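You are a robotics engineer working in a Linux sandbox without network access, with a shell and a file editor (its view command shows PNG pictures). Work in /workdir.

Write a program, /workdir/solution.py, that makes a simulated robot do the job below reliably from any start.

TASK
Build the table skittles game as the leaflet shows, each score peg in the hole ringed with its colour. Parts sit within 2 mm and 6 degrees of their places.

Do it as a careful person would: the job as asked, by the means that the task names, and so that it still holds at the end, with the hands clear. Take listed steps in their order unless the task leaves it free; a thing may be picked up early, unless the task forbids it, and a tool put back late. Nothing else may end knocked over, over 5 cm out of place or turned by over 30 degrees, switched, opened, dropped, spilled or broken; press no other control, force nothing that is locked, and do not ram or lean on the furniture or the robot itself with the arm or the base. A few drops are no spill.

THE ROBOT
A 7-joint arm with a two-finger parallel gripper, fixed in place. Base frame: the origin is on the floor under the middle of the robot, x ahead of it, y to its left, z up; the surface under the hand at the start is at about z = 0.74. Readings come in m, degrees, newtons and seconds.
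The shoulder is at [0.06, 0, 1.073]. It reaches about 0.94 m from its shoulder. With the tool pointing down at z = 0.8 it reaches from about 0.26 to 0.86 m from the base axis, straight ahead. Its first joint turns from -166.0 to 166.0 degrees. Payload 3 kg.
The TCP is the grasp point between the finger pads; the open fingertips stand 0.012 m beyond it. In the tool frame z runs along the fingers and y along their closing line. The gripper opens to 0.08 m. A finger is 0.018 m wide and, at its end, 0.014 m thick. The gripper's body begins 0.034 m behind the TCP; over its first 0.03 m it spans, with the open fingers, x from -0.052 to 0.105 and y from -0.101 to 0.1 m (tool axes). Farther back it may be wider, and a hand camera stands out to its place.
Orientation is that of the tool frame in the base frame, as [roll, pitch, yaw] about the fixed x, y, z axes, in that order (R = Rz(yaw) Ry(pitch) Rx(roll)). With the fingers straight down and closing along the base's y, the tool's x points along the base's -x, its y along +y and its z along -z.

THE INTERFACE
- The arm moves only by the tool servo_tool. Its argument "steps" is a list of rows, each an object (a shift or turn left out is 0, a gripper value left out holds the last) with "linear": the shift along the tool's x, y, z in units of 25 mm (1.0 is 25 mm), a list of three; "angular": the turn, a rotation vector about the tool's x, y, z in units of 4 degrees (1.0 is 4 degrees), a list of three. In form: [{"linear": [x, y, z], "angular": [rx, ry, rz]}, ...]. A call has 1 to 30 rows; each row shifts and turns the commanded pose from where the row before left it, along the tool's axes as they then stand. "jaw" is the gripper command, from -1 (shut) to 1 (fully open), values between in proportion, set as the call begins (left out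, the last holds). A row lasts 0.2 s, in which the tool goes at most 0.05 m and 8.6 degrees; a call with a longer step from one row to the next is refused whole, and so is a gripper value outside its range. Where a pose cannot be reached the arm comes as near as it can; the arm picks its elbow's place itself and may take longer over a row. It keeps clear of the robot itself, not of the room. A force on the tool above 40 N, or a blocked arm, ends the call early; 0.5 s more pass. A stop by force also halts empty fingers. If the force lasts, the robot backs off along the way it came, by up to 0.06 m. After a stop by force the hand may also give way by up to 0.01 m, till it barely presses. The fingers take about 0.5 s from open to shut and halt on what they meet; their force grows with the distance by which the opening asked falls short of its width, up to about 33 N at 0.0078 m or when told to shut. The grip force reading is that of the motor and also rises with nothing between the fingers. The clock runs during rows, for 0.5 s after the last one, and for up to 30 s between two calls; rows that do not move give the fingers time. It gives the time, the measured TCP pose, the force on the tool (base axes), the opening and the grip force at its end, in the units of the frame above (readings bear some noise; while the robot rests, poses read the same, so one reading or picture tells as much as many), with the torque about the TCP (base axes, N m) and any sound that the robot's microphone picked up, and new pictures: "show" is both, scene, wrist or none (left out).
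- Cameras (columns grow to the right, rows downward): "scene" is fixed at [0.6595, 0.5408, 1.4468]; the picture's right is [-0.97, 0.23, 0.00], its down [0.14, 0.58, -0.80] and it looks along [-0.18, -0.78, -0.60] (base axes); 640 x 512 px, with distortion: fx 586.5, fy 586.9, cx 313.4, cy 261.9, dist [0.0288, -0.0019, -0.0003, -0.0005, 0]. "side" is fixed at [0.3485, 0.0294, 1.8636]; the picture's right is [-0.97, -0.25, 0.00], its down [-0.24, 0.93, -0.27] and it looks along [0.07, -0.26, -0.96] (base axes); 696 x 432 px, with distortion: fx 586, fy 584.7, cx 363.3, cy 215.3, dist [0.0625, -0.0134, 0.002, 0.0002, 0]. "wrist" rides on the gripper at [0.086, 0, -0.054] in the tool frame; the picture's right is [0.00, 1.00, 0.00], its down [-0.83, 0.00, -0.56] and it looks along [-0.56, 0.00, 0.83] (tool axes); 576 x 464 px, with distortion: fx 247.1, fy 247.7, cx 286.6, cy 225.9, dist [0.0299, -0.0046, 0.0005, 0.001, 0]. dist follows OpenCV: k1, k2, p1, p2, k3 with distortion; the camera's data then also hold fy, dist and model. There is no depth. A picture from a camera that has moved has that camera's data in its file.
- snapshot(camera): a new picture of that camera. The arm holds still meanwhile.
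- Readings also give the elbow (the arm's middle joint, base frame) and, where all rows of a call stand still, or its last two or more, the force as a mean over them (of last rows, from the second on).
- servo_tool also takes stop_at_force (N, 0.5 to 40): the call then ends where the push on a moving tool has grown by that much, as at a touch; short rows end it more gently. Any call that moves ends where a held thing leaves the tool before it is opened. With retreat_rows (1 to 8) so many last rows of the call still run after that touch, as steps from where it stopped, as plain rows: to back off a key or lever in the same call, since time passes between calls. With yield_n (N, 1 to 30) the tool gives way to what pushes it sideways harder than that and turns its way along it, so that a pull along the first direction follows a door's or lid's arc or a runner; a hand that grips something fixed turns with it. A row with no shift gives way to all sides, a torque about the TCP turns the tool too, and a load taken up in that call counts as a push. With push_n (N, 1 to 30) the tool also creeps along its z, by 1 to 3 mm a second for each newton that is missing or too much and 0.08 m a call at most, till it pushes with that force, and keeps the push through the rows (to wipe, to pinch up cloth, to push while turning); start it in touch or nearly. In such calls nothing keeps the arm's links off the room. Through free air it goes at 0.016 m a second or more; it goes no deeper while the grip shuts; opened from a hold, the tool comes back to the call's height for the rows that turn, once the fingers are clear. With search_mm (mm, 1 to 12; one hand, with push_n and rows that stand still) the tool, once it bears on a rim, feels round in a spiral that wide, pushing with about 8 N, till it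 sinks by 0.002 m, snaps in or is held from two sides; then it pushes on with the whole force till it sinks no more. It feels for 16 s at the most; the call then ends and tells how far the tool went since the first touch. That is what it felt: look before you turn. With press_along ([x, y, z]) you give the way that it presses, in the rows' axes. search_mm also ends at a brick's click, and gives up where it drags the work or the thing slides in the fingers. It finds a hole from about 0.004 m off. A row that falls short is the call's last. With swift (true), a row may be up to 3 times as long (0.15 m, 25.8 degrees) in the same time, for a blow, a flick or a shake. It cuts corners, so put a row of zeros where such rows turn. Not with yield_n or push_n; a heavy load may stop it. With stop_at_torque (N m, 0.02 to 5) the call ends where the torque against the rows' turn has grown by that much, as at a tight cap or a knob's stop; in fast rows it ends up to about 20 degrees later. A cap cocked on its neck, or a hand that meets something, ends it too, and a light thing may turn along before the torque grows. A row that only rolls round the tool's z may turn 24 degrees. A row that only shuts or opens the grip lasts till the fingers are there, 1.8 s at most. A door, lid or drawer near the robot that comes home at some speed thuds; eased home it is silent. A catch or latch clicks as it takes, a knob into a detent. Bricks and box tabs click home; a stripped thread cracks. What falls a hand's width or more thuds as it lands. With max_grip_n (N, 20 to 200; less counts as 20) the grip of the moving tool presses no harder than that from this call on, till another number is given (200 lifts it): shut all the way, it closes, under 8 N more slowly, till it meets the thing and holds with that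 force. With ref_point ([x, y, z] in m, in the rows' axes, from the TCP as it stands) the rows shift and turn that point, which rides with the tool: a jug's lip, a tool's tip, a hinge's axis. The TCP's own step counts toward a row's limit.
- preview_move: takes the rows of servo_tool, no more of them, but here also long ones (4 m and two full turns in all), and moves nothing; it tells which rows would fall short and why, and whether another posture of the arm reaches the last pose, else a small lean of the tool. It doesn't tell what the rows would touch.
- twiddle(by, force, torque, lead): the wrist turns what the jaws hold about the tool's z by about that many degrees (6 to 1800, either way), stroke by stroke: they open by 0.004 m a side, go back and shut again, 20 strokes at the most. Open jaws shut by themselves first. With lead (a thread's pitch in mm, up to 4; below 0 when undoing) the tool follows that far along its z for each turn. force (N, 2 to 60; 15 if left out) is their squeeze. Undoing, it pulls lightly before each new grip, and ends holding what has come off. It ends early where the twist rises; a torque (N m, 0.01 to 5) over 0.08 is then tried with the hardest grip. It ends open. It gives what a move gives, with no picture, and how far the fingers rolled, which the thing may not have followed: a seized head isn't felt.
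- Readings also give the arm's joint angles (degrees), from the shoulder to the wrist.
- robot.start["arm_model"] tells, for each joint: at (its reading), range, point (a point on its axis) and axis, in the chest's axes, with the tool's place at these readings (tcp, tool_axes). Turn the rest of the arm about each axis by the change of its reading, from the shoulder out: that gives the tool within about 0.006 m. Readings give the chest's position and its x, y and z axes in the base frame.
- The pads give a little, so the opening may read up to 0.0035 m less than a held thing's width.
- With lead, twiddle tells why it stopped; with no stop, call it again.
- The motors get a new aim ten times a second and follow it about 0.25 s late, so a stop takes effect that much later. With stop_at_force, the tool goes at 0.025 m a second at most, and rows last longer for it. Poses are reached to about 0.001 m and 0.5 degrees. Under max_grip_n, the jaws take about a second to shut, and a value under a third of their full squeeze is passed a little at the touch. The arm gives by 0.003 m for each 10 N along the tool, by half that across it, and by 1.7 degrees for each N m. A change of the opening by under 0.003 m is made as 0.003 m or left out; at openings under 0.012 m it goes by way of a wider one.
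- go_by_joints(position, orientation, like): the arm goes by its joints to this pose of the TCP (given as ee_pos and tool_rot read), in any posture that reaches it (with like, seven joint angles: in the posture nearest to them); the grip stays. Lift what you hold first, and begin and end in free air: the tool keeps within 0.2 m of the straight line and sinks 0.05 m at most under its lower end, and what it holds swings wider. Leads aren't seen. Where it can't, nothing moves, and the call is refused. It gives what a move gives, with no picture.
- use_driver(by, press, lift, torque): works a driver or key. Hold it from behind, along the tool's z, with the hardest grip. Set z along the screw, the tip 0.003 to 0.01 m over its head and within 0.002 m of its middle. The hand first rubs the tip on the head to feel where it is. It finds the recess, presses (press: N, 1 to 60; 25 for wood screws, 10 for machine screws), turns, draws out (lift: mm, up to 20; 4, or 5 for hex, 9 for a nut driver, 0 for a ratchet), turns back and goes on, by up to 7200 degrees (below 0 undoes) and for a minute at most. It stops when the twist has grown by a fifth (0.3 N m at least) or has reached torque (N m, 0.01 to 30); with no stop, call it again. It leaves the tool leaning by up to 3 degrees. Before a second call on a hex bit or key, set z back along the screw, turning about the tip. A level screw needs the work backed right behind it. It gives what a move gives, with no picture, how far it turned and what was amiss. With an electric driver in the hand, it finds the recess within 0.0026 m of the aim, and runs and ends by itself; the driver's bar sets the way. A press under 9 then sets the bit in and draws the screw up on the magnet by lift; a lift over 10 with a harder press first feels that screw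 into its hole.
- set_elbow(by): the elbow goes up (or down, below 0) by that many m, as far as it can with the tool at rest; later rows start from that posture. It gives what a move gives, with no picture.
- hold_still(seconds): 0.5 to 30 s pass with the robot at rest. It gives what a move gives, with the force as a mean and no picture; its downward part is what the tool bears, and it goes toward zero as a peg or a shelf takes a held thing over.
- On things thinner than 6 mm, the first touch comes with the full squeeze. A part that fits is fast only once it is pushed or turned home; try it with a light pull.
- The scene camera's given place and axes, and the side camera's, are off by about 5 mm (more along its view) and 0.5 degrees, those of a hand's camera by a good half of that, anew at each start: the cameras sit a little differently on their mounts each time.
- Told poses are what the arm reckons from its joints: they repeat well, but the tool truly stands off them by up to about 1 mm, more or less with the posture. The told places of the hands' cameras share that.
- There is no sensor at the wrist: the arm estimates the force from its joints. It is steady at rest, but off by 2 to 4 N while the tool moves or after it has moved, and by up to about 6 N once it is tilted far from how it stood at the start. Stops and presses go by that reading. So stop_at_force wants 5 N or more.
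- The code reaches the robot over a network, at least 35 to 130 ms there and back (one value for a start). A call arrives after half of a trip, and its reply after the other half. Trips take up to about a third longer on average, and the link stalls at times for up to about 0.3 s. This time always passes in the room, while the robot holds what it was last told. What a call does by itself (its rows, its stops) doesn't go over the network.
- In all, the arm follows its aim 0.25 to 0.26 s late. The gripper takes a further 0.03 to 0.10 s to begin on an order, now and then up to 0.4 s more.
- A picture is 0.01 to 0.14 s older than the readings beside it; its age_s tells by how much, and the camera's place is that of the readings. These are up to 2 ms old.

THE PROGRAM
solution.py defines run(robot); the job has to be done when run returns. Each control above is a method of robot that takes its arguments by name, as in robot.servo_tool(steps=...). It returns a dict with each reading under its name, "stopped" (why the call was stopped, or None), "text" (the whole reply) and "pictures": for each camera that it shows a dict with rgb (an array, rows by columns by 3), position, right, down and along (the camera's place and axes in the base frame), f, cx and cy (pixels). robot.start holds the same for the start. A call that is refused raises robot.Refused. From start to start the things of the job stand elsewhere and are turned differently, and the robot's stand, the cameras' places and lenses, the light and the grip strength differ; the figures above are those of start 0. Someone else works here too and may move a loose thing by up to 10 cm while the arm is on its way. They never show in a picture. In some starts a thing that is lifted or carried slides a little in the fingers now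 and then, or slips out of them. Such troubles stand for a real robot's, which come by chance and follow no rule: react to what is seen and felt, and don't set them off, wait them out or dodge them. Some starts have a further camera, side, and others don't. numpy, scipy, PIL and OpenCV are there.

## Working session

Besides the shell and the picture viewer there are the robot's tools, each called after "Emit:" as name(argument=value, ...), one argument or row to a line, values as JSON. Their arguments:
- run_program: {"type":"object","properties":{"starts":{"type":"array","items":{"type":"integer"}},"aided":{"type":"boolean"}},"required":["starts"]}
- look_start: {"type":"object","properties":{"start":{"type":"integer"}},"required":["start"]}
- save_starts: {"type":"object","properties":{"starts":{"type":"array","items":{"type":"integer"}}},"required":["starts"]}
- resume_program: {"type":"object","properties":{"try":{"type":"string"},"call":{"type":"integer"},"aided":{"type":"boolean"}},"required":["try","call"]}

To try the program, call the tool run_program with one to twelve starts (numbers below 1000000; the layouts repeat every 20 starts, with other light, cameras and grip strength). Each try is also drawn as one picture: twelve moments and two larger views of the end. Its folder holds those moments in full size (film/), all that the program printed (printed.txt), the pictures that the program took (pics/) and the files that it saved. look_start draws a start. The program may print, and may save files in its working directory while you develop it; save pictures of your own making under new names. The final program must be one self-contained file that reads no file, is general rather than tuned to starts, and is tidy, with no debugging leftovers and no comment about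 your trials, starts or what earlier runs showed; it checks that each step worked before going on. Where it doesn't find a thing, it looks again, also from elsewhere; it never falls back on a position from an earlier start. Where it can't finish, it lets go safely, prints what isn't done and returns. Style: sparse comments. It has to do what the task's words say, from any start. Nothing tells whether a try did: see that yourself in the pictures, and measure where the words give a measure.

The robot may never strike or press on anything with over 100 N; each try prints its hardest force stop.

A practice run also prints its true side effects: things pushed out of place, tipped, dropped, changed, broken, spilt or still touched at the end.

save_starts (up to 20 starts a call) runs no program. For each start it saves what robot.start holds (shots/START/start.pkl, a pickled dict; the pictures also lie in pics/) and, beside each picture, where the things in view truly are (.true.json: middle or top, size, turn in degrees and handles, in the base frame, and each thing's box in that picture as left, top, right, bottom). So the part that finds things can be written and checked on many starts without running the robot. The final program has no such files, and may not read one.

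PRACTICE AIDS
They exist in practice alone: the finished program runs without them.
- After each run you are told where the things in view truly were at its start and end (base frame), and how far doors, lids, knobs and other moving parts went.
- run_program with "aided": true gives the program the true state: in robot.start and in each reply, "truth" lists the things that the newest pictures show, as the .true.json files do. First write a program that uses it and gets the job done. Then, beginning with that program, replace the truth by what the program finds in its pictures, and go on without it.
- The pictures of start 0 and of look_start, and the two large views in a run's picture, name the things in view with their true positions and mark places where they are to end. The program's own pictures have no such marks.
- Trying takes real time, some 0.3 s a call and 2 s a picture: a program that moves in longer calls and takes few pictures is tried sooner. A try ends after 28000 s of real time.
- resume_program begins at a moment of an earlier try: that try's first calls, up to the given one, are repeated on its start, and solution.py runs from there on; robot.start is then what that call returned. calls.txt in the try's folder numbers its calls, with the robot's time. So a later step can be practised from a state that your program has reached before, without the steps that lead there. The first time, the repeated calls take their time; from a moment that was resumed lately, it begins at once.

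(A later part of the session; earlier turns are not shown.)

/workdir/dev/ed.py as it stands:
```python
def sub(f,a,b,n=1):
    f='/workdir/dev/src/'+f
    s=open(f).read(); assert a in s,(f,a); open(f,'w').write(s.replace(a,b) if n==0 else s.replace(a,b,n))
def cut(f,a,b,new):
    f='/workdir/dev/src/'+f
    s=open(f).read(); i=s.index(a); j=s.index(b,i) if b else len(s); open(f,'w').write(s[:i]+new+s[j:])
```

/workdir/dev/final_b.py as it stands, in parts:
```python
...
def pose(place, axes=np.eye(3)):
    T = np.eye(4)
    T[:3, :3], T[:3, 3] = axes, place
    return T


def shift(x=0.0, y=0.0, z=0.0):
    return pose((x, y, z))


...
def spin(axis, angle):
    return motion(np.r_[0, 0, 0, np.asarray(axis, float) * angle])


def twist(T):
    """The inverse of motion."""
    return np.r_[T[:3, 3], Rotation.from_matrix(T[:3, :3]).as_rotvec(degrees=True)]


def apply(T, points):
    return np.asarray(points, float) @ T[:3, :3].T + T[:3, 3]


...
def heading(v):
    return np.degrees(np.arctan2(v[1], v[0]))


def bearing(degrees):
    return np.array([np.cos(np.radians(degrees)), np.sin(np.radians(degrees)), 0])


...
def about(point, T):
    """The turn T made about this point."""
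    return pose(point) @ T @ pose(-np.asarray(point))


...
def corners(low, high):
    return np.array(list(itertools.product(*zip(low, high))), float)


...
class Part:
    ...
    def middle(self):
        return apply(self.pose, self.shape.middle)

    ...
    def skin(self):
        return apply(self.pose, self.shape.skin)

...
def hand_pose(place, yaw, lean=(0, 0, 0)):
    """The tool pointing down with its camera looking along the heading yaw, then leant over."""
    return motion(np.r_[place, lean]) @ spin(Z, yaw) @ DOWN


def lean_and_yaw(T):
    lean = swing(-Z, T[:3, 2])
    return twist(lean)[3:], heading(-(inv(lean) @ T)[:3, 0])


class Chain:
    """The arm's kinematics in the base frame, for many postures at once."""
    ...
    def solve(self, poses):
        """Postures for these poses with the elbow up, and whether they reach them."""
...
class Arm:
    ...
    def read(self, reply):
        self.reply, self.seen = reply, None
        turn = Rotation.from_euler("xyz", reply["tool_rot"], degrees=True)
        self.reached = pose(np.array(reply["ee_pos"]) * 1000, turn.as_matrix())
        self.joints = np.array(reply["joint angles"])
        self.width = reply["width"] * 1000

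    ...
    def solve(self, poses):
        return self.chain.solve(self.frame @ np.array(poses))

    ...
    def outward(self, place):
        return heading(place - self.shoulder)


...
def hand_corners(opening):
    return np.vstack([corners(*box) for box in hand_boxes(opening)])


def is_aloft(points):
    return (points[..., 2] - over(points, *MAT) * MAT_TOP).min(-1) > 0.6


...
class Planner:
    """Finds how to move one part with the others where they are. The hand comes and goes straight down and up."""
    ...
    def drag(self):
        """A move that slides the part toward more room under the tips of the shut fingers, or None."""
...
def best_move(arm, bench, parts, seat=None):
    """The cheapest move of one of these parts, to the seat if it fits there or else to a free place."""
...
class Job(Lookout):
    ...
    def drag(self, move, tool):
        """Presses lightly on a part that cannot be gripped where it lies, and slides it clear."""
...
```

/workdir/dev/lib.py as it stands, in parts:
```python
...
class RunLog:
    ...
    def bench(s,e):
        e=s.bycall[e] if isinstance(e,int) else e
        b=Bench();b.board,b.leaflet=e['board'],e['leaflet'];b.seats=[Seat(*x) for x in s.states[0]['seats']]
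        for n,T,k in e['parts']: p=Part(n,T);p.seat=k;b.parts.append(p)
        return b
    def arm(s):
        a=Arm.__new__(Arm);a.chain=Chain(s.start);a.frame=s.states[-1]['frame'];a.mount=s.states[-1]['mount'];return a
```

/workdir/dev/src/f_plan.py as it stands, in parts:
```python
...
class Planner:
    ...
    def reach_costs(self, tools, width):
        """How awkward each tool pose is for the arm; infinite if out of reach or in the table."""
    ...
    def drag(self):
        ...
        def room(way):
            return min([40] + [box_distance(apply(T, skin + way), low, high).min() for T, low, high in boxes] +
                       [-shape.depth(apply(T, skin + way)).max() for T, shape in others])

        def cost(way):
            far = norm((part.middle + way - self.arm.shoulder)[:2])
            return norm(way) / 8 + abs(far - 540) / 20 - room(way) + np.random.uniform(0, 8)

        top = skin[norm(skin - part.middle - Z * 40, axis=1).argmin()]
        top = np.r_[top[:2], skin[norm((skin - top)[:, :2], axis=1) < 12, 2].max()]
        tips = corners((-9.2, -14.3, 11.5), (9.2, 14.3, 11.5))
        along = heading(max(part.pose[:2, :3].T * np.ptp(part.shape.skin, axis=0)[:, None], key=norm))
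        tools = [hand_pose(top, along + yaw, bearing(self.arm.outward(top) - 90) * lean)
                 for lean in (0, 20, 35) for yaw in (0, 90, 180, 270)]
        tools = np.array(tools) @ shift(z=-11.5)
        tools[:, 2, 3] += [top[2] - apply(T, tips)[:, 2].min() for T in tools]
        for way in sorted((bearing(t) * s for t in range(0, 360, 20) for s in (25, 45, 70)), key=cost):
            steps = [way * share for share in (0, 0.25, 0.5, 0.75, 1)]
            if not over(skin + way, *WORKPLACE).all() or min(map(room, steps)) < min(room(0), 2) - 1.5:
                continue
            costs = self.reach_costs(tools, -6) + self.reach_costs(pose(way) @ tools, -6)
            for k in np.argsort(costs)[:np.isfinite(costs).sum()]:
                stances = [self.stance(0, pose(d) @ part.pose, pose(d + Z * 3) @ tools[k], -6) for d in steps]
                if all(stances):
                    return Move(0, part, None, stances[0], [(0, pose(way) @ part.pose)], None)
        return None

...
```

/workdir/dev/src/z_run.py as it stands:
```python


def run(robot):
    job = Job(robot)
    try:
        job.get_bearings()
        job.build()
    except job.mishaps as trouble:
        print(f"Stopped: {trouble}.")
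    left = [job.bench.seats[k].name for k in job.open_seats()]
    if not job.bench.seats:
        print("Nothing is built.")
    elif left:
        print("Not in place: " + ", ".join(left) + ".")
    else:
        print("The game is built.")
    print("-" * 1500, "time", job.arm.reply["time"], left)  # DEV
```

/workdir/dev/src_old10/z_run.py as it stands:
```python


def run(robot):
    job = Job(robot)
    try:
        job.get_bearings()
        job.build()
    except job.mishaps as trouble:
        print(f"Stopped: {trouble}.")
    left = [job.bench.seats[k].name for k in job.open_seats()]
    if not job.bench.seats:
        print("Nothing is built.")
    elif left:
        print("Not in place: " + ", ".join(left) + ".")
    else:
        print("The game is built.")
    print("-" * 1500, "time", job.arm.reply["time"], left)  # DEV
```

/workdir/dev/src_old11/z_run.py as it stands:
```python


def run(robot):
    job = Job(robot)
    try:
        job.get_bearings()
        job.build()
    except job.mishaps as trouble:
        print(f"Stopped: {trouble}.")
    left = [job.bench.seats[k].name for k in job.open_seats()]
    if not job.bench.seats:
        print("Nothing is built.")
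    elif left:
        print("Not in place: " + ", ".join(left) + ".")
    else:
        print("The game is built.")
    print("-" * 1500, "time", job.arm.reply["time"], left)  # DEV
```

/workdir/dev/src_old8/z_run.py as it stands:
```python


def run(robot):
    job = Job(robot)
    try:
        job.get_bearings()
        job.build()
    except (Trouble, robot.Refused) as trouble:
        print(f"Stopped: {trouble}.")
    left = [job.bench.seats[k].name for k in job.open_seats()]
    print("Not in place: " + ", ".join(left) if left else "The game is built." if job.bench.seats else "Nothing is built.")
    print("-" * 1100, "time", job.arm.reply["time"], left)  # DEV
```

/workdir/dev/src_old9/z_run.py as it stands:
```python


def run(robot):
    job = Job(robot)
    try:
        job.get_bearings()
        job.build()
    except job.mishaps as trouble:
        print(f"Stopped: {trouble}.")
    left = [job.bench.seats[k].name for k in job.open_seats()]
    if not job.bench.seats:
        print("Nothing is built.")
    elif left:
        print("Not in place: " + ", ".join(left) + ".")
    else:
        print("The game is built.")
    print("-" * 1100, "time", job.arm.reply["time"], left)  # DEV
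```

View /workdir/v/end0.png

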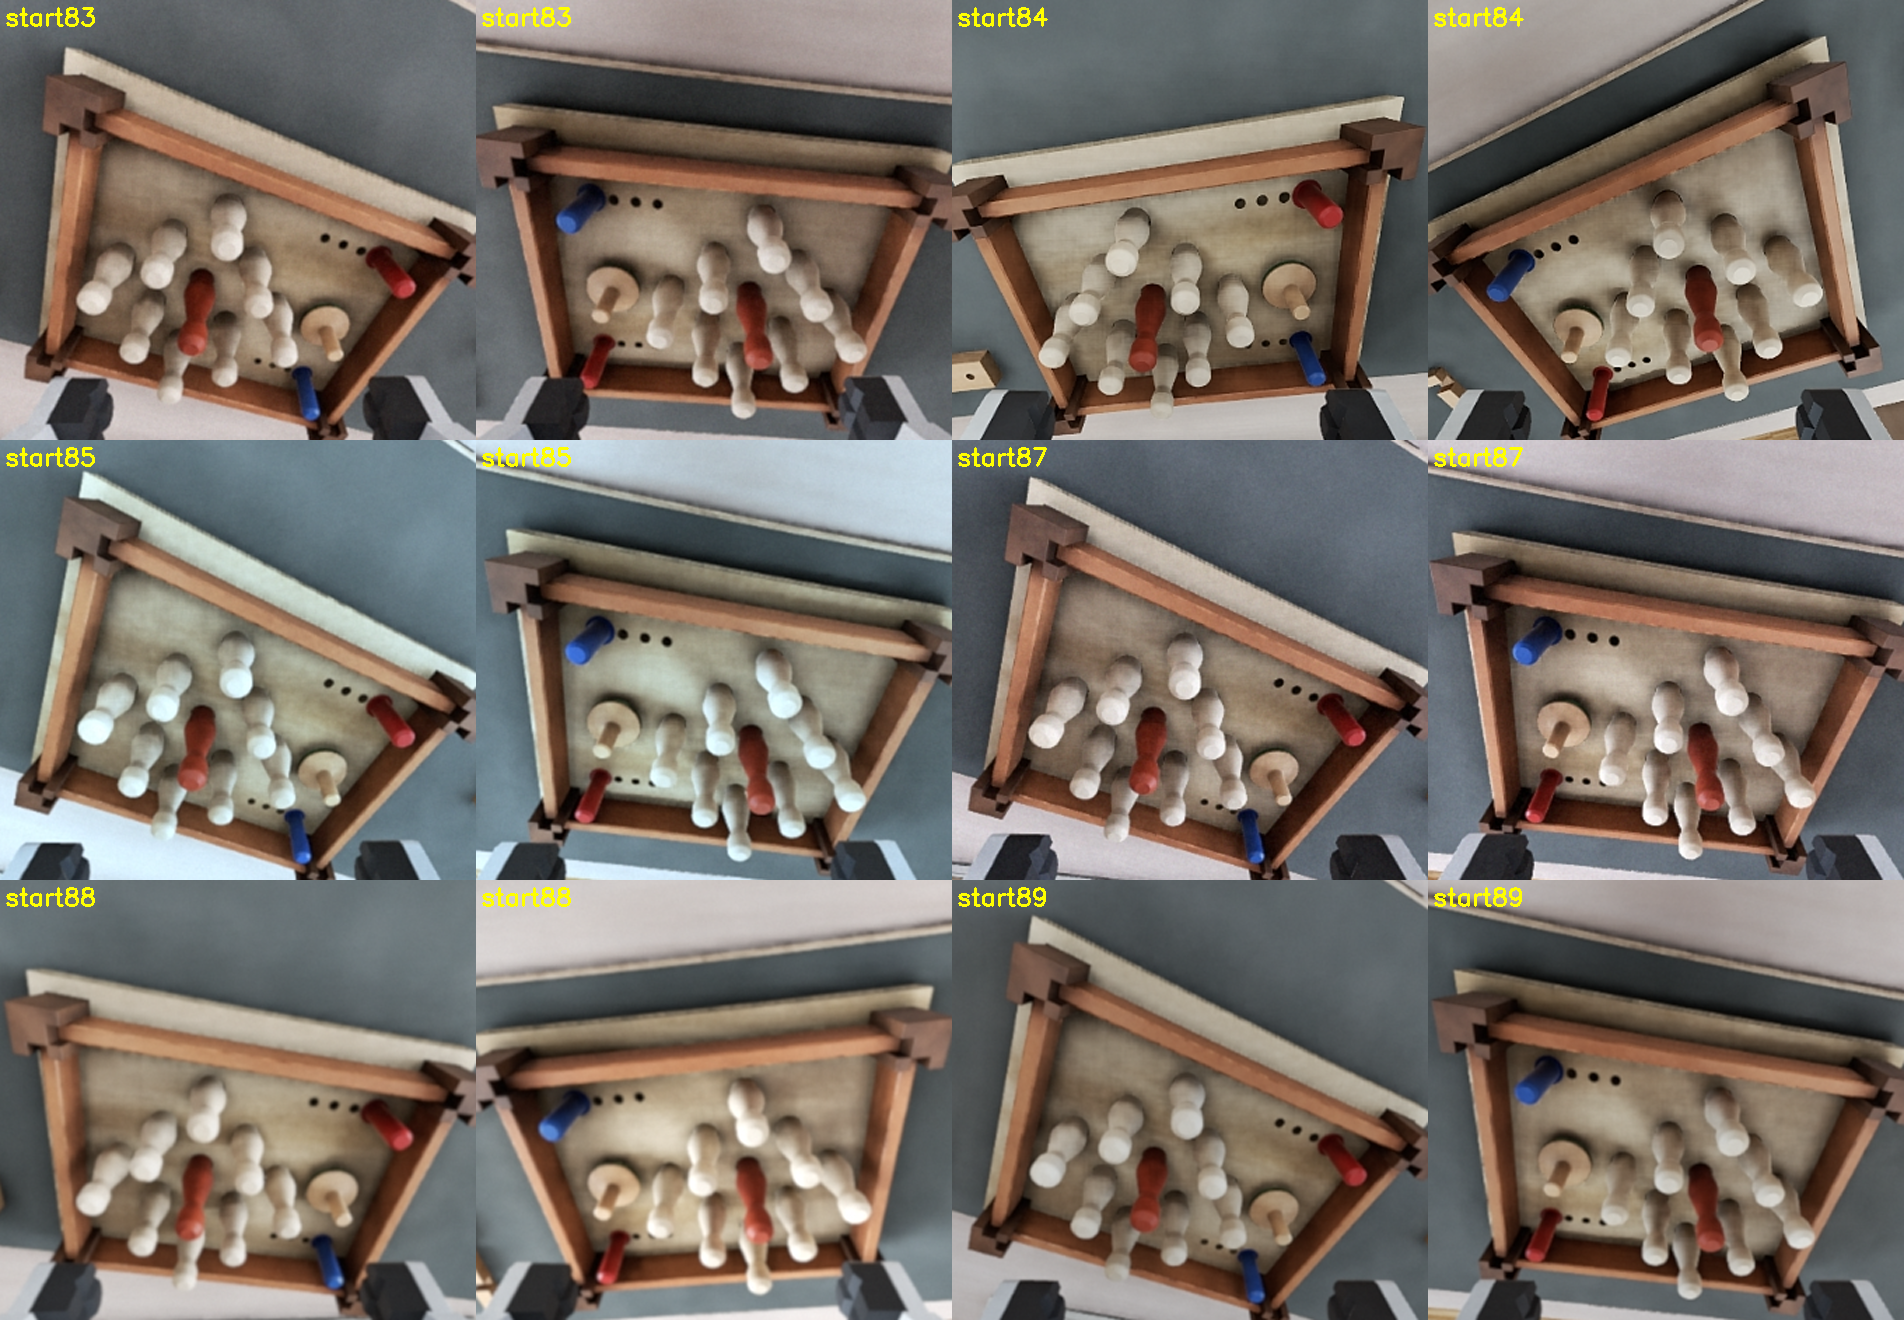

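View /workdir/v/end1.png

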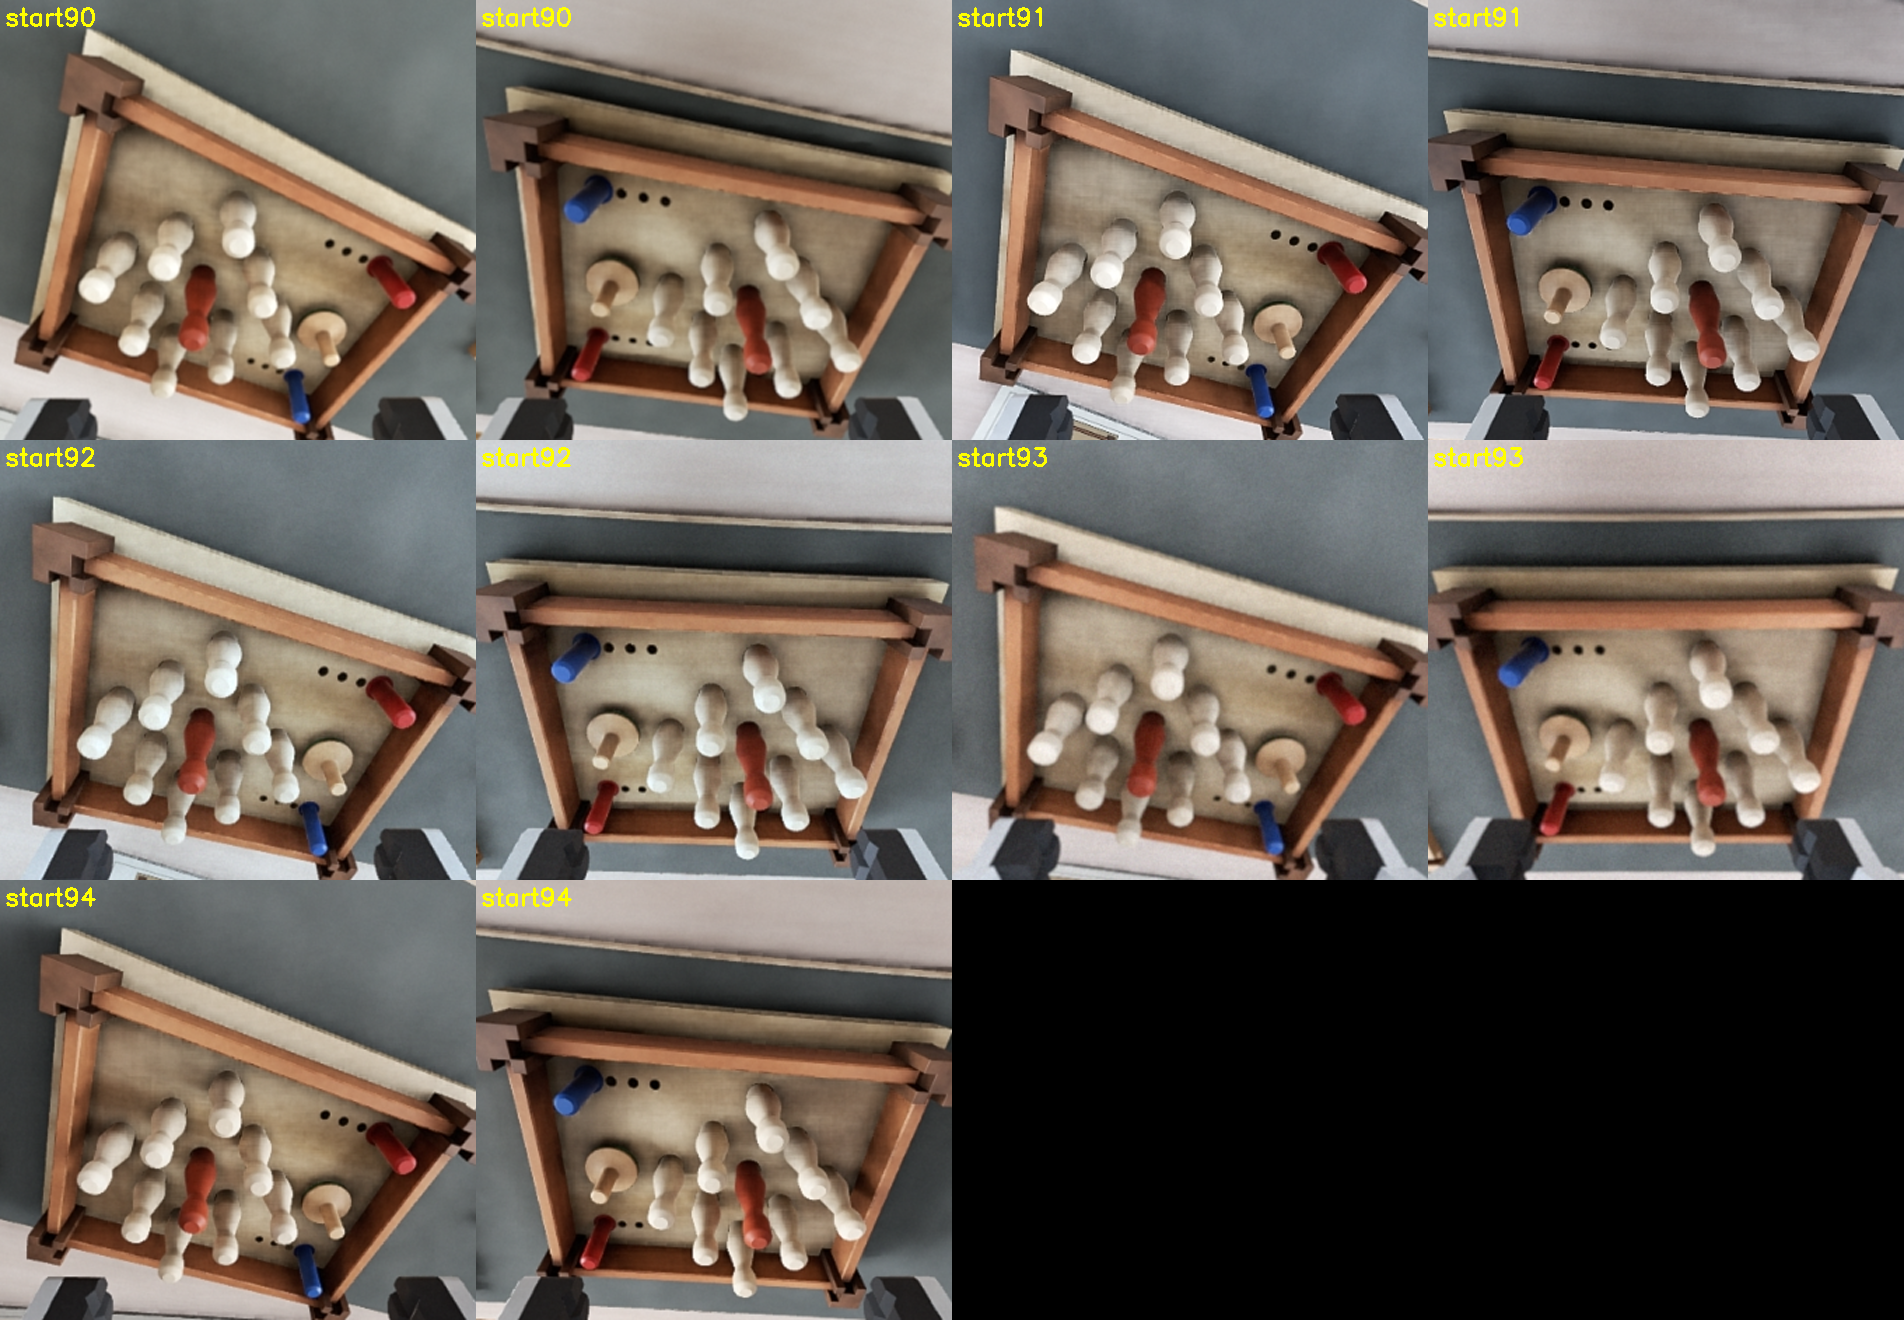

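```bash
cd /workdir; cat dev/src/e_arm.py; sed -n 20,80p dev/lib.py; grep -n "WORKPLACE\|SIDE_BOARDS\|^MAT\|^CLOTH\|^OUTWARD\|INWARD" dev/src/b_shapes.py
```

```text
# ---------------------------------------------------------------- the arm

DOWN = np.diag([-1.0, 1, -1, 1])


def hand_pose(place, yaw, lean=(0, 0, 0)):
    """The tool pointing down with its camera looking along the heading yaw, then leant over."""
    return motion(np.r_[place, lean]) @ spin(Z, yaw) @ DOWN


def lean_and_yaw(T):
    lean = swing(-Z, T[:3, 2])
    return twist(lean)[3:], heading(-(inv(lean) @ T)[:3, 0])


class Chain:
    """The arm's kinematics in the base frame, for many postures at once."""

    def __init__(self, start):
        model = start["arm_model"]
        chest = pose(np.array(start["chest position"]) * 1000, np.array(start["chest axes"]).T)
        self.zero = np.array(model["at"])
        self.low, self.high = np.array(model["range"], float).T + [[5, 5, 5, 23, 5, 6, 14], [-5] * 6 + [-14]]
        self.points = apply(chest, np.array(model["point"]) * 1000)
        self.axes = unit(np.array(model["axis"]) @ chest[:3, :3].T)
        self.tool = chest @ pose(np.array(model["tcp"]) * 1000, np.array(model["tool_axes"]).T)
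        self.cross = np.array([np.cross(np.eye(3), a) for a in self.axes])
        self.shoulder = self.points[0]

    def forward(self, q):
        """Tool axes, tool place, and each joint's axis and point."""
        R, p = np.tile(np.eye(3), (len(q), 1, 1)), np.zeros((len(q), 3))
        axes, points = [], []
        for t, a, o, K in zip(np.radians(q - self.zero).T, self.axes, self.points, self.cross):
            axes.append(R @ a)
            points.append(R @ o + p)
            t = t[:, None, None]
            R = R @ (np.eye(3) + np.sin(t) * K + (1 - np.cos(t)) * (K @ K))
            p = points[-1] - R @ o
        return R @ self.tool[:3, :3], R @ self.tool[:3, 3] + p, np.stack(axes, 1), np.stack(points, 1)

    def natural(self, T):
        turn = heading(T[:3, 3] - 200 * T[:3, 2] - self.shoulder)
        middle = (self.low[6] + self.high[6]) / 2
        return np.array([turn, 25, 0, 110, 0, 45, middle + wrap(turn - lean_and_yaw(T)[1] - middle)])

    def solve(self, poses):
        """Postures for these poses with the elbow up, and whether they reach them."""
        q = np.array([self.natural(T) for T in poses])
        for _ in range(24):
            q = np.clip(q, self.low, self.high)
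            R, p, axes, points = self.forward(q)
            error = np.c_[(poses[:, :3, 3] - p) / 400,
                          Rotation.from_matrix(poses[:, :3, :3] @ R.transpose(0, 2, 1)).as_rotvec()]
            J = np.concatenate([np.cross(axes, p[:, None] - points) / 400, axes], 2)
            J[:, 2] = 0
            solver = J @ inv(J.transpose(0, 2, 1) @ J + np.eye(6) * 2e-4)
            dq = np.degrees(solver @ error[..., None])[..., 0]
            q = q + dq / np.maximum(abs(dq).max(1, keepdims=True) / 20, 1)
        return q, (norm(error[:, :3], axis=1) < 1 / 400) & (norm(error[:, 3:], axis=1) < 0.006)


class Arm:
    """Moves the tool to poses in the bench frame and takes pictures."""

    def __init__(self, robot):
        self.robot, self.chain = robot, Chain(robot.start)
        self.frame = np.eye(4)
        self.read(robot.start)
        self.aim = self.reached
        self.mount = inv(self.reached) @ told_camera(robot.start["pictures"]["wrist"])
        self.lighting = None

    def read(self, reply):
        self.reply, self.seen = reply, None
        self.calls = getattr(self, "calls", -1) + 1  # DEV
        turn = Rotation.from_euler("xyz", reply["tool_rot"], degrees=True)
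        self.reached = pose(np.array(reply["ee_pos"]) * 1000, turn.as_matrix())
        self.joints = np.array(reply["joint angles"])
        self.width = reply["width"] * 1000

    @property
    def tool(self):
        return inv(self.frame) @ self.reached

    @property
    def goal(self):
        return inv(self.frame) @ self.aim

    @property  # DEV
    def force(self):  # DEV
        return np.array(self.reply.get("mean force", self.reply["wrist_force"])) @ self.frame[:3, :3]  # DEV
  # DEV
    @property
    def shoulder(self):
        return apply(inv(self.frame), self.chain.shoulder)

    def solve(self, poses):
        return self.chain.solve(self.frame @ np.array(poses))

    def follow(self, path, opening=None, look=False, rest=1, **options):
        """Runs through the poses, one row each. Returns why the arm stopped early, if it did."""
        path = [self.frame @ T for T in path]
        path += [path[-1] if path else self.aim] * rest
        if opening is not None:
            options["jaw"] = float(np.clip(opening / 40 - 1, -1, 1))
        while path:
            leg, path = [self.aim] + path[:30], path[30:]
            steps = [twist(inv(A) @ B) for A, B in zip(leg, leg[1:])]
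            rows = [{"linear": (s[:3] / 25).tolist(), "angular": (s[3:] / 4).tolist()} for s in steps]
            self.read(self.robot.servo_tool(steps=rows, show="wrist" if look and not path else "none", **options))
            self.aim, stopped = leg[-1], self.reply["stopped"]
            if stopped: NOTE.append("[%s]" % stopped[:60] if "force" not in stopped[:60] else "")  # DEV
            if stopped or "push_n" in options:
                self.aim = self.reached
                if "row's line" in (stopped or ""):
                    way = [blend(A, B, s) for A, B in zip(leg, leg[1:]) for s in np.linspace(0, 1, 21)]
                    self.aim = min(way, key=lambda T: norm(twist(inv(T) @ self.reached)))
                return stopped
        return None

    def pressing(self, force):
        """The options that make a call press straight down."""
        return {"push_n": force, "press_along": (-self.tool[2, :3]).tolist()}

    def line(self, A, B, step=40.0, yaw_turn=None):
        """Poses from A to B, at most step apart."""
        (lean_a, yaw_a), (lean_b, yaw_b) = lean_and_yaw(A), lean_and_yaw(B)
        turn = wrap(yaw_b - yaw_a) if yaw_turn is None else yaw_turn
        count = int(max(norm(B[:3, 3] - A[:3, 3]) / step, (abs(turn) + norm(lean_b - lean_a)) / 8)) + 1
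        return [hand_pose(A[:3, 3] + (B[:3, 3] - A[:3, 3]) * s, yaw_a + turn * s,
                          lean_a + (lean_b - lean_a) * s) for s in np.arange(1, count + 1) / count]

    def move(self, T, step=40.0, **options):
        return self.follow(self.line(self.goal, T, step), **options)

    def crossing(self, T, clear):
        """The lowest clear way across to above T, turning and leaning in the order that suits the wrist."""
        def way(height, turn, upright):
            first, last = (shift(z=max(height - P[2, 3], 0)) @ P for P in (self.goal, T))
            A, B = (hand_pose(P[:3, 3], lean_and_yaw(P)[1]) if u else P for P, u in zip((first, last), upright))
            nearest = min(340, *(norm((P[:3, 3] - self.shoulder)[:2]) for P in (A, B)))
            across = self.line(A, B, 35, turn)
            for P in across:
                out = (P[:3, 3] - self.shoulder) * [1, 1, 0]
                P[:3, 3] += unit(out) * max(nearest - norm(out), 0)
            return [first] + self.line(first, A) * upright[0] + across + self.line(B, last) * upright[1]

        def roughness(manner):
            q, reached = self.solve(way(160, *manner))
            return (abs(np.diff(q, axis=0, prepend=[self.joints])).max(1) ** 2).sum() + 300 * (~reached).sum()

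        turn = (lean_and_yaw(T)[1] - lean_and_yaw(self.goal)[1]) % 360
        uprights = itertools.product(*(range(1 + (P[2, 2] > -0.95)) for P in (self.goal, T)))
        manner = min(itertools.product((turn, turn - 360), uprights), key=roughness)
        for height in range(100, 400, 10):
            path = way(height, *manner)
            if clear(path):
                break
        return path

    def travel(self, T, clear, opening=None, look=False, above=0):
        """Goes up, across and down to T, or stays at least this far above T if above is given."""
        T = shift(z=above) @ T
        path = self.crossing(T, clear)
        stopped = None
        if path[0][2, 3] > self.goal[2, 3] + 1:
            stopped = self.move(path[0], 25, rest=0)
        stopped = stopped or self.follow(path[1:], opening, rest=0)
        posture = self.solve([path[-1]])[0][0]
        if not stopped and (above or not self.near(path[-1]) or abs(self.joints - posture).max() > 22):
            self.take_posture(posture)
        if above:
            T = next((P for P in (shift(z=h) @ T for h in range(0, 300, 5)) if clear([P])), path[-1])
        stopped = stopped or self.move(T, 30, look=look, rest=2)
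        if stopped or not self.near(T, 3):
            print("   TRAVEL", stopped, twist(inv(T) @ self.tool), self.joints, posture)  # DEV
            raise Trouble(stopped or "the arm did not get where it was sent")

    def take_posture(self, joints):
        """Brings the elbow back up and the tool exactly to its aim; both wander as rows add up."""
        turn = Rotation.from_matrix(self.aim[:3, :3]).as_euler("xyz", degrees=True)
        before, miss = self.joints, twist(inv(self.aim) @ self.reached)  # DEV
        try:
            self.read(self.robot.go_by_joints(position=(self.aim[:3, 3] / 1000).tolist(),
                                              orientation=turn.tolist(), like=joints.tolist()))
            if self.reply["stopped"]:
                self.aim = self.reached
                raise Trouble(self.reply["stopped"])
        except self.robot.Refused:
            print("   REFUSED", __import__("sys").exc_info()[1])  # DEV
            self.read(self.robot.set_elbow(by=0.2))
        if abs(before - joints).max() > 70 or abs(miss).max() > 4: print("   posture", miss.round(), before.round(), joints.round(), self.joints.round())  # DEV

    def near(self, T, slack=1):
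        miss = twist(inv(T) @ self.tool) / slack
        return norm(miss[:3]) < 2.5 and norm(miss[3:]) < 1.5

    def view(self):
        """The hand camera's picture from the present pose."""
        if "wrist" not in self.reply["pictures"]:
            self.follow([], look=True)
        if self.seen is None:
            log_view(self)  # DEV
            picture = self.reply["pictures"]["wrist"]
            self.seen = View(picture, self.tool @ self.mount, self.tool, self.width, self.lighting)
        return self.seen

    def sight(self, target, yaw, tilt, distance):
        """The tool pose from which the camera looks at target along this heading and tilt."""
        along = bearing(yaw) * np.sin(np.radians(tilt)) - Z * np.cos(np.radians(tilt))
        down = np.cross(along, bearing(yaw + 90))
        return frame_of(target - along * distance, along, down) @ inv(self.mount)

    def outward(self, place):
        return heading(place - self.shoulder)

    out=[]
    for f in sorted(glob.glob(f'/workdir/shots/{n%20}/pics/*.true.json')):
        for t in json.load(open(f))['things']:
            if t['name'] not in KIND: continue
            c=apply(inv(frame),np.array(t['centre'])*1000)
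            if any(norm(c-o['c'])<2 for o in out): continue
            out.append(dict(kind=KIND[t['name']],c=c,yaw=t['yaw']-heading(frame[:3,0]),tilt=t['tilt']))
    return out
def crop(v,items,centre,half=60,zoom=5,mark=True):
    c=v.pixels(np.array(centre,float));M=np.array([[zoom,0,(half-c[0])*zoom],[0,zoom,(half-c[1])*zoom]],float)
    im=cv2.warpAffine((v.rgb*255).astype(np.uint8),M,(2*half*zoom,)*2,flags=cv2.INTER_CUBIC)
    if mark:
      for S,T in items:
        p,a,r=S.outline(apply(inv(T),v.eye))
        for u,k in zip(v.pixels(apply(T,p))@M[:,:2].T+M[:,2],r):
            if abs(u).max()<5000: cv2.circle(im,(int(u[0]*8),int(u[1]*8)),10,(0,255,0) if k else (0,255,255),-1,cv2.LINE_AA,3)
    return im
def recal(d):
    vs=d['views']
    x,met,count=fit(BOARD,vs,lambda x,v:inv(v.camera@motion(x[6:]))@motion(x[:6]),[1,1,.5,.05,.05,1,1,1,1,.3,.3,.5],(3,2,1.5,1.5))
    B,M=motion(x[:6]),motion(x[6:]);d['frame']=d['frame']@B;d['mount']=d['mount']@M
    d['views']=[v.corrected(B,M) for v in vs]
    return d
class RunLog:
    def __init__(s,run):
        s.dir=glob.glob(f'/workdir/runs/{run}*' if '_' not in run else f'/workdir/runs/{run}')[0];d=pickle.load(open(s.dir+'/log.pkl','rb'));s.log,s.states,s.start=d['log'],d['states'],d['start']
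        s.files=sorted(glob.glob(s.dir+'/pics/*_wrist.png'),key=lambda f:int(f.split('/')[-1].split('_')[0]))
        s.bycall={e['call']:e for e in s.log}
    def view(s,e):
        e=s.bycall[e] if isinstance(e,int) else e
        import os
        ix=s.dir+'/index.pkl';rd=lambda f:np.ascontiguousarray(cv2.imread(f)[...,::-1])
        if not hasattr(s,'index'):
            if not os.path.exists(ix): pickle.dump({zlib.crc32(rd(f).tobytes()):f for f in s.files},open(ix,'wb'))
            s.index=pickle.load(open(ix,'rb'))
        rgb=rd(s.index[e['key']])
        tool=inv(e['frame'])@e['reached'];return View(dict(e['meta'],rgb=rgb),tool@e['mount'],tool,e['width'],e['lighting'])
    def bench(s,e):
        e=s.bycall[e] if isinstance(e,int) else e
        b=Bench();b.board,b.leaflet=e['board'],e['leaflet'];b.seats=[Seat(*x) for x in s.states[0]['seats']]
        for n,T,k in e['parts']: p=Part(n,T);p.seat=k;b.parts.append(p)
        return b
    def arm(s):
        a=Arm.__new__(Arm);a.chain=Chain(s.start);a.frame=s.states[-1]['frame'];a.mount=s.states[-1]['mount'];return a
132:MAT_TOP, BOARD_TOP = 9.0, 27.0
134:WORKPLACE = (-530, -205), (530, 200)
135:OUTWARD, INWARD = -130, -70  # values of y that count as near the table's edge, and as well away from it
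136:MAT = (-400, -185, 0), (400, 125, MAT_TOP)
137:SIDE_BOARDS = [((455, 135, 0), (650, 500, 18)), ((-650, 135, 0), (-455, 500, 18))]
140:CLOTH = (525, -130, 0), (620, 135, 25)
190:MAT_RIM = Marks([((x, MAT[k][1], MAT_TOP), out) for k, out in enumerate((-Y, Y)) for x in range(-380, 381, 8)] +
```

Emit:
save_starts(
  starts=[95],
)

```text
shots/95: start.pkl, pics/000_scene.true.json, pics/000_wrist.true.json, pics/000_side.true.json
```

```bash
cd /workdir; cat > /tmp/t16.py <<'E'
exec(open('/workdir/dev/lib.py').read())
R=RunLog('037_start75');e1=[e for e in R.log if e['lighting'] is not None and e['parts']][0];b=R.bench(e1);arm=R.arm()
print(arm.chain.shoulder,twist(arm.frame))
st=pickle.load(open('/workdir/shots/95/start.pkl','rb'));arm.chain=Chain(st);print(arm.chain.shoulder,arm.chain.low,arm.chain.high)
arm.reached=arm.aim=arm.frame@hand_pose((0,0,200),90)
for p in b.parts:
    if p.name=='post':print(apply(arm.frame,p.middle),p.middle,p.tilt,p.pose[:3,2])
p=max([p for p in b.parts if p.name=='post'],key=lambda p:norm(apply(arm.frame,p.middle)[:2]))
new=apply(inv(arm.frame),np.array([611,704,751.]));new[2]=p.middle[2];print(new)
p.pose=pose(new-p.middle)@about(p.middle,spin(Z,14))@p.pose
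print(p.middle,p.pose[:3,2],'shoulder',arm.shoulder,norm(p.middle-arm.shoulder),'outward',arm.outward(p.middle))
t=time.time();print(best_move(arm,b,[p]),time.time()-t)
print(Planner(arm,b,p).drag())
# reach of the TCP as a function of lean
out=bearing(arm.outward(p.middle))
for lean in (0,20,35,45,55,62,70):
  row=[]
  for yaw in (0,90,180):
    ds=np.arange(-150,60,3)
    T=[hand_pose(p.middle+out*d+Z*3,arm.outward(p.middle)+yaw,bearing(arm.outward(p.middle)-90)*lean) for d in ds]
    ok=arm.solve(T)[1];al=is_aloft(apply(T[0],hand_corners(30)))
    row.append((int(ds[ok].max()) if ok.any() else None,bool(al)))
  print(lean,row)
pickle.dump((arm.chain,arm.frame,b,p),open('/tmp/c95.pkl','wb')) if 0 else None
E
python3 /tmp/t16.py
```

```text
[  60.    0. 1073.] [535.1  200.85 740.8    0.03  -0.   -89.88]
[  59.9   -0.1 1073. ] [-159.  -94. -159.   29. -159.  -27. -195.] [159.  94. 159. 169. 159. 174. 105.]
[387.23 633.46 751.88] [-432.92 -146.96   11.  ] 89.99999999999999 [-1.   -0.08  0.  ]
[655.95 487.18 773.92] [-286.08  121.46   33.  ] 0.0 [-0. -0.  1.]
[507.08 541.97 773.89] [-341.19  -27.29   33.  ] 0.0 [-0. -0.  1.]
[652.35 640.03 751.96] [-438.93  118.18   11.  ] 90.0 [-1.   -0.02  0.  ]
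[-502.99   76.96   11.  ]
[-502.99   76.96   11.  ] [-0.97 -0.26  0.  ] shoulder [ 199.86 -475.52  332.4 ] 950.0144164661973 outward 141.83053190612904
None 7.888004302978516
Move(cost=0, part=<__main__.Part object at 0x7f4eb00b18c0>, grip=None, start=Stance(cost=np.float64(2.8399686523017427), part_pose=array([[  -0.  ,    0.26,   -0.97, -479.8 ],
       [   0.  ,   -0.97,   -0.26,   83.13],
       [  -1.  ,   -0.  ,    0.  ,   11.  ],
       [   0.  ,    0.  ,    0.  ,    1.  ]]), tool=array([[  -0.14,    0.88,   -0.45, -496.27],
       [   0.88,    0.32,    0.36,   75.55],
       [   0.46,   -0.34,   -0.82,   43.55],
       [   0.  ,    0.  ,    0.  ,    1.  ]]), opening=3.0), targets=[(0, array([[  -0.  ,    0.26,   -0.97, -475.45],
       [   0.  ,   -0.97,   -0.26,   58.51],
       [  -1.  ,   -0.  ,    0.  ,   11.  ],
       [   0.  ,    0.  ,    0.  ,    1.  ]]))], seat=None)
0 [(-96, False), (-96, False), (-96, False)]
20 [(-39, False), (-39, False), (-39, False)]
35 [(-15, False), (-15, False), (-15, False)]
45 [(-6, False), (-6, False), (-6, False)]
55 [(-12, False), (-12, False), (-12, False)]
62 [(-21, False), (-21, False), (-21, False)]
70 [(None, False), (None, False), (None, False)]
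```

```bash
cd /workdir; cat > /tmp/t17.py <<'E'
exec(open('/workdir/dev/lib.py').read())
R=RunLog('037_start75');e1=[e for e in R.log if e['lighting'] is not None and e['parts']][0];b=R.bench(e1);arm=R.arm()
arm.reached=arm.aim=arm.frame@hand_pose((0,0,200),90)
p=max([p for p in b.parts if p.name=='post'],key=lambda p:norm(apply(arm.frame,p.middle)[:2]))
P0,m0=p.pose,p.middle
for new in ((-503,77),(-510,85),(-520,90),(-530,95)):
  row=[];t=time.time()
  for yaw in (-60,-30,-14,0,14,50,90):
    p.pose=pose(np.r_[new,m0[2]]-m0)@about(m0,spin(Z,yaw))@P0
    m=Planner(arm,b,p).drag()
    row.append(None if m is None else ((m.targets[0][1]-p.pose)[:2,3].round().tolist(),int(norm(lean_and_yaw(m.start.tool)[0]))))
  print(new,int(norm(p.middle-arm.shoulder)),row,'%.0fs'%(time.time()-t),flush=True)
E
python3 /tmp/t17.py
cat > /tmp/e1.py <<'E'
exec(open('/workdir/dev/ed.py').read())
cut('f_plan.py','''        top = skin[norm(skin - part.middle - Z * 40''','''        for way in sorted((bearing(t) * s''','''        tips, tools = corners((-9.2, -14.3, 0), (9.2, 14.3, 0)), []
        along = heading(max(part.pose[:2, :3].T * np.ptp(part.shape.skin, axis=0)[:, None], key=norm))
        near_end = skin[norm((skin - self.arm.shoulder)[:, :2], axis=1).argmin()]
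        for aim in (part.middle, 0.35 * part.middle + 0.65 * near_end):
            top = skin[norm(skin - np.r_[aim[:2], part.middle[2] + 40], axis=1).argmin()]
            top = np.r_[top[:2], skin[norm((skin - top)[:, :2], axis=1) < 12, 2].max()]
            for lean, yaw in itertools.product((0, 20, 35, 45), (0, 90, 180, 270)):
                T = hand_pose(top, along + yaw, bearing(self.arm.outward(top) - 90) * lean)
                tools.append(shift(z=top[2] - apply(T, tips)[:, 2].min()) @ T @ shift(z=-11.5))
        tools, off_middle = np.array(tools), np.repeat((0, 8), len(tools) // 2)
''')
sub('f_plan.py','''            costs = self.reach_costs(tools, -6) + self.reach_costs(pose(way) @ tools, -6)
''','''            costs = off_middle + self.reach_costs(tools, -6) + self.reach_costs(pose(way) @ tools, -6)
''')
E
python3 /tmp/e1.py; grep -n -A32 "def drag" dev/src/f_plan.py; python3 /tmp/t17.py
```

```text
(-503, 77) 949 [([4.0, -25.0], 34), None, ([23.0, -9.0], 35), ([23.0, 9.0], 35), ([19.0, -16.0], 34), None, ([-12.0, -22.0], 34)] 2s
(-510, 85) 959 [None, None, None, None, None, None, None] 5s
(-520, 90) 970 [None, None, None, None, None, None, None] 4s
(-530, 95) 980 [None, None, None, None, None, None, None] 3s
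257:    def drag(self):
258-        """A move that slides the part toward more room under the tips of the shut fingers, or None."""
259-        part, skin = self.part, self.part.skin
260-        boxes = [box for box in self.boxes + [(np.eye(4), *MAT)] if box[2][2] > skin[:, 2].min() + 2]
261-        others = [(inv(p.pose), p.shape) for p in self.bench.parts if p is not part]
262-
263-        def room(way):
264-            return min([40] + [box_distance(apply(T, skin + way), low, high).min() for T, low, high in boxes] +
265-                       [-shape.depth(apply(T, skin + way)).max() for T, shape in others])
266-
267-        def cost(way):
268-            far = norm((part.middle + way - self.arm.shoulder)[:2])
269-            return norm(way) / 8 + abs(far - 540) / 20 - room(way) + np.random.uniform(0, 8)
270-
271-        tips, tools = corners((-9.2, -14.3, 0), (9.2, 14.3, 0)), []
272-        along = heading(max(part.pose[:2, :3].T * np.ptp(part.shape.skin, axis=0)[:, None], key=norm))
273-        near_end = skin[norm((skin - self.arm.shoulder)[:, :2], axis=1).argmin()]
274-        for aim in (part.middle, 0.35 * part.middle + 0.65 * near_end):
275-            top = skin[norm(skin - np.r_[aim[:2], part.middle[2] + 40], axis=1).argmin()]
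276-            top = np.r_[top[:2], skin[norm((skin - top)[:, :2], axis=1) < 12, 2].max()]
277-            for lean, yaw in itertools.product((0, 20, 35, 45), (0, 90, 180, 270)):
278-                T = hand_pose(top, along + yaw, bearing(self.arm.outward(top) - 90) * lean)
279-                tools.append(shift(z=top[2] - apply(T, tips)[:, 2].min()) @ T @ shift(z=-11.5))
280-        tools, off_middle = np.array(tools), np.repeat((0, 8), len(tools) // 2)
281-        for way in sorted((bearing(t) * s for t in range(0, 360, 20) for s in (25, 45, 70)), key=cost):
282-            steps = [way * share for share in (0, 0.25, 0.5, 0.75, 1)]
283-            if not over(skin + way, *WORKPLACE).all() or min(map(room, steps)) < min(room(0), 2) - 1.5:
284-                continue
285-            costs = off_middle + self.reach_costs(tools, -6) + self.reach_costs(pose(way) @ tools, -6)
286-            for k in np.argsort(costs)[:np.isfinite(costs).sum()]:
287-                stances = [self.stance(0, pose(d) @ part.pose, pose(d + Z * 3) @ tools[k], -6) for d in steps]
288-                if all(stances):
289-                    return Move(0, part, None, stances[0], [(0, pose(way) @ part.pose)], None)
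(-503, 77) 949 [([23.0, -9.0], 34), ([4.0, -25.0], 34), ([25.0, 0.0], 35), ([25.0, 0.0], 35), ([25.0, 0.0], 34), ([34.0, -29.0], 34), ([19.0, -16.0], 34)] 1s
(-510, 85) 959 [([4.0, -25.0], 35), ([12.0, -22.0], 34), ([12.0, -22.0], 35), ([19.0, -16.0], 35), ([19.0, -16.0], 34), ([34.0, -29.0], 45), ([19.0, -16.0], 34)] 1s
(-520, 90) 970 [([12.0, -22.0], 45), ([19.0, -16.0], 44), None, None, None, None, None] 3s
(-530, 95) 980 [None, None, None, None, None, None, None] 3s
```

```bash
cd /workdir; cat > /tmp/e1.py <<'E'
exec(open('/workdir/dev/ed.py').read())
sub('f_plan.py','''                T = hand_pose(top, along + yaw, bearing(self.arm.outward(top) - 90) * lean)
                tools.append(shift(z=top[2] - apply(T, tips)[:, 2].min()) @ T @ shift(z=-11.5))
''','''                T = hand_pose((0, 0, 0), along + yaw, bearing(self.arm.outward(top) - 90) * lean)
                ends = apply(T, tips)
                touch = np.r_[ends[ends[:, 2] < ends[:, 2].min() + 3, :2].mean(0), ends[:, 2].min()]
                tools.append(pose(top - touch) @ T)
''')
sub('f_plan.py','corners((-9.2, -14.3, 0), (9.2, 14.3, 0)), []','corners((-8, -13, 11.5), (8, 13, 11.5)), []')
sub('f_plan.py','0.35 * part.middle + 0.65 * near_end','0.3 * part.middle + 0.7 * near_end')
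E
python3 /tmp/e1.py; python3 /tmp/t17.py; grep -n -A16 "def hand_boxes" dev/src/b_shapes.py; cat dev/x_resume.py dev/x_drag.py dev/mk.sh
```

```text
(-503, 77) 949 [([23.0, -9.0], 35), ([12.0, -22.0], 34), ([25.0, 0.0], 35), ([25.0, 0.0], 34), ([12.0, -22.0], 35), ([19.0, -16.0], 34), ([4.0, -25.0], 35)] 1s
(-510, 85) 959 [([4.0, -25.0], 44), ([42.0, -15.0], 34), None, None, None, ([19.0, -16.0], 45), None] 4s
(-520, 90) 970 [None, None, None, None, None, None, None] 4s
(-530, 95) 980 [None, None, None, None, None, None, None] 3s
237:def hand_boxes(width):
238-    """The hand as boxes in the tool frame: six for the fingers, then body, camera and wrist."""
239-    w = width / 2
240-    finger = [((-9.2, w, -7.5), (9.2, w + 14.3, 11.5)), ((-10, w + 3, -15), (10, w + 21, -5)),
241-              ((-10.7, w + 9, -34), (10.7, w + 26.5, -13))]
242-    mirrored = [((a[0], -b[1], a[2]), (b[0], -a[1], b[2])) for a, b in finger]
243-    return np.array(finger + mirrored + [
244-        ((-19, -102, -110), (19, 102, -34)), ((-53, -16, -81), (-19, 16, -44)),
245-        ((80, -14, -82), (98, 14, -49)), ((19, -14, -98), (108, 14, -62)),
246-        ((-45, -45, -260), (45, 45, -105))], float)
247-
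exec(open('/workdir/dev/x_restore.py').read())
def run(robot):
    r, c, last = open('/workdir/dev/resume.txt').read().split()
    job = restore(robot, r, int(c))
    job.open_seats = lambda f=job.open_seats: [k for k in f() if k <= int(last)]
    job.audit(); job.build()
    print("-" * 1100, "time", job.arm.reply["time"], job.open_seats())
exec(open('/workdir/dev/x_restore.py').read())
def run(robot):
    job = restore(robot, '025_start29', 204); arm, bench = job.arm, job.bench
    get = lambda: min([p for p in bench.loose() if p.name == 'short rail'], key=lambda p: p.middle[0])
    for push in (6, 12):
        part = get()
        move = Planner(arm, bench, part).drag(); tool = move.start.tool
        way = move.targets[0][1] @ inv(part.pose); print(part.middle, 'way', way[:3, 3], 'lean', lean_and_yaw(tool))
        arm.travel(tool, job.clear, 0, above=45)
        arm.move(shift(z=5) @ tool, 5, stop_at_force=10); print(st(arm))
        arm.move(shift(z=-12) @ tool, 1.5, rest=0, stop_at_force=6); print(st(arm))
        down = (-arm.tool[2, :3]).tolist()
        arm.follow([], rest=4, push_n=push, press_along=down); print(st(arm))
        for k in range(2):
            arm.follow(arm.line(arm.goal, pose(way[:3, 3] / 2) @ arm.goal, 3), push_n=push, press_along=down, look=True); print(st(arm)); arm.view()
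        arm.move(shift(z=55) @ arm.goal, 15)
        job.inspect(part)
        print(get().middle)
#!/bin/bash
cd /workdir/dev; cat src/[a-y]_*.py ${1:-src/z_run.py} > ../solution.py; python3 -m py_compile ../solution.py && date
```

```bash
cd /workdir; dev/mk.sh
```

```text
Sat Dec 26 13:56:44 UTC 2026
```

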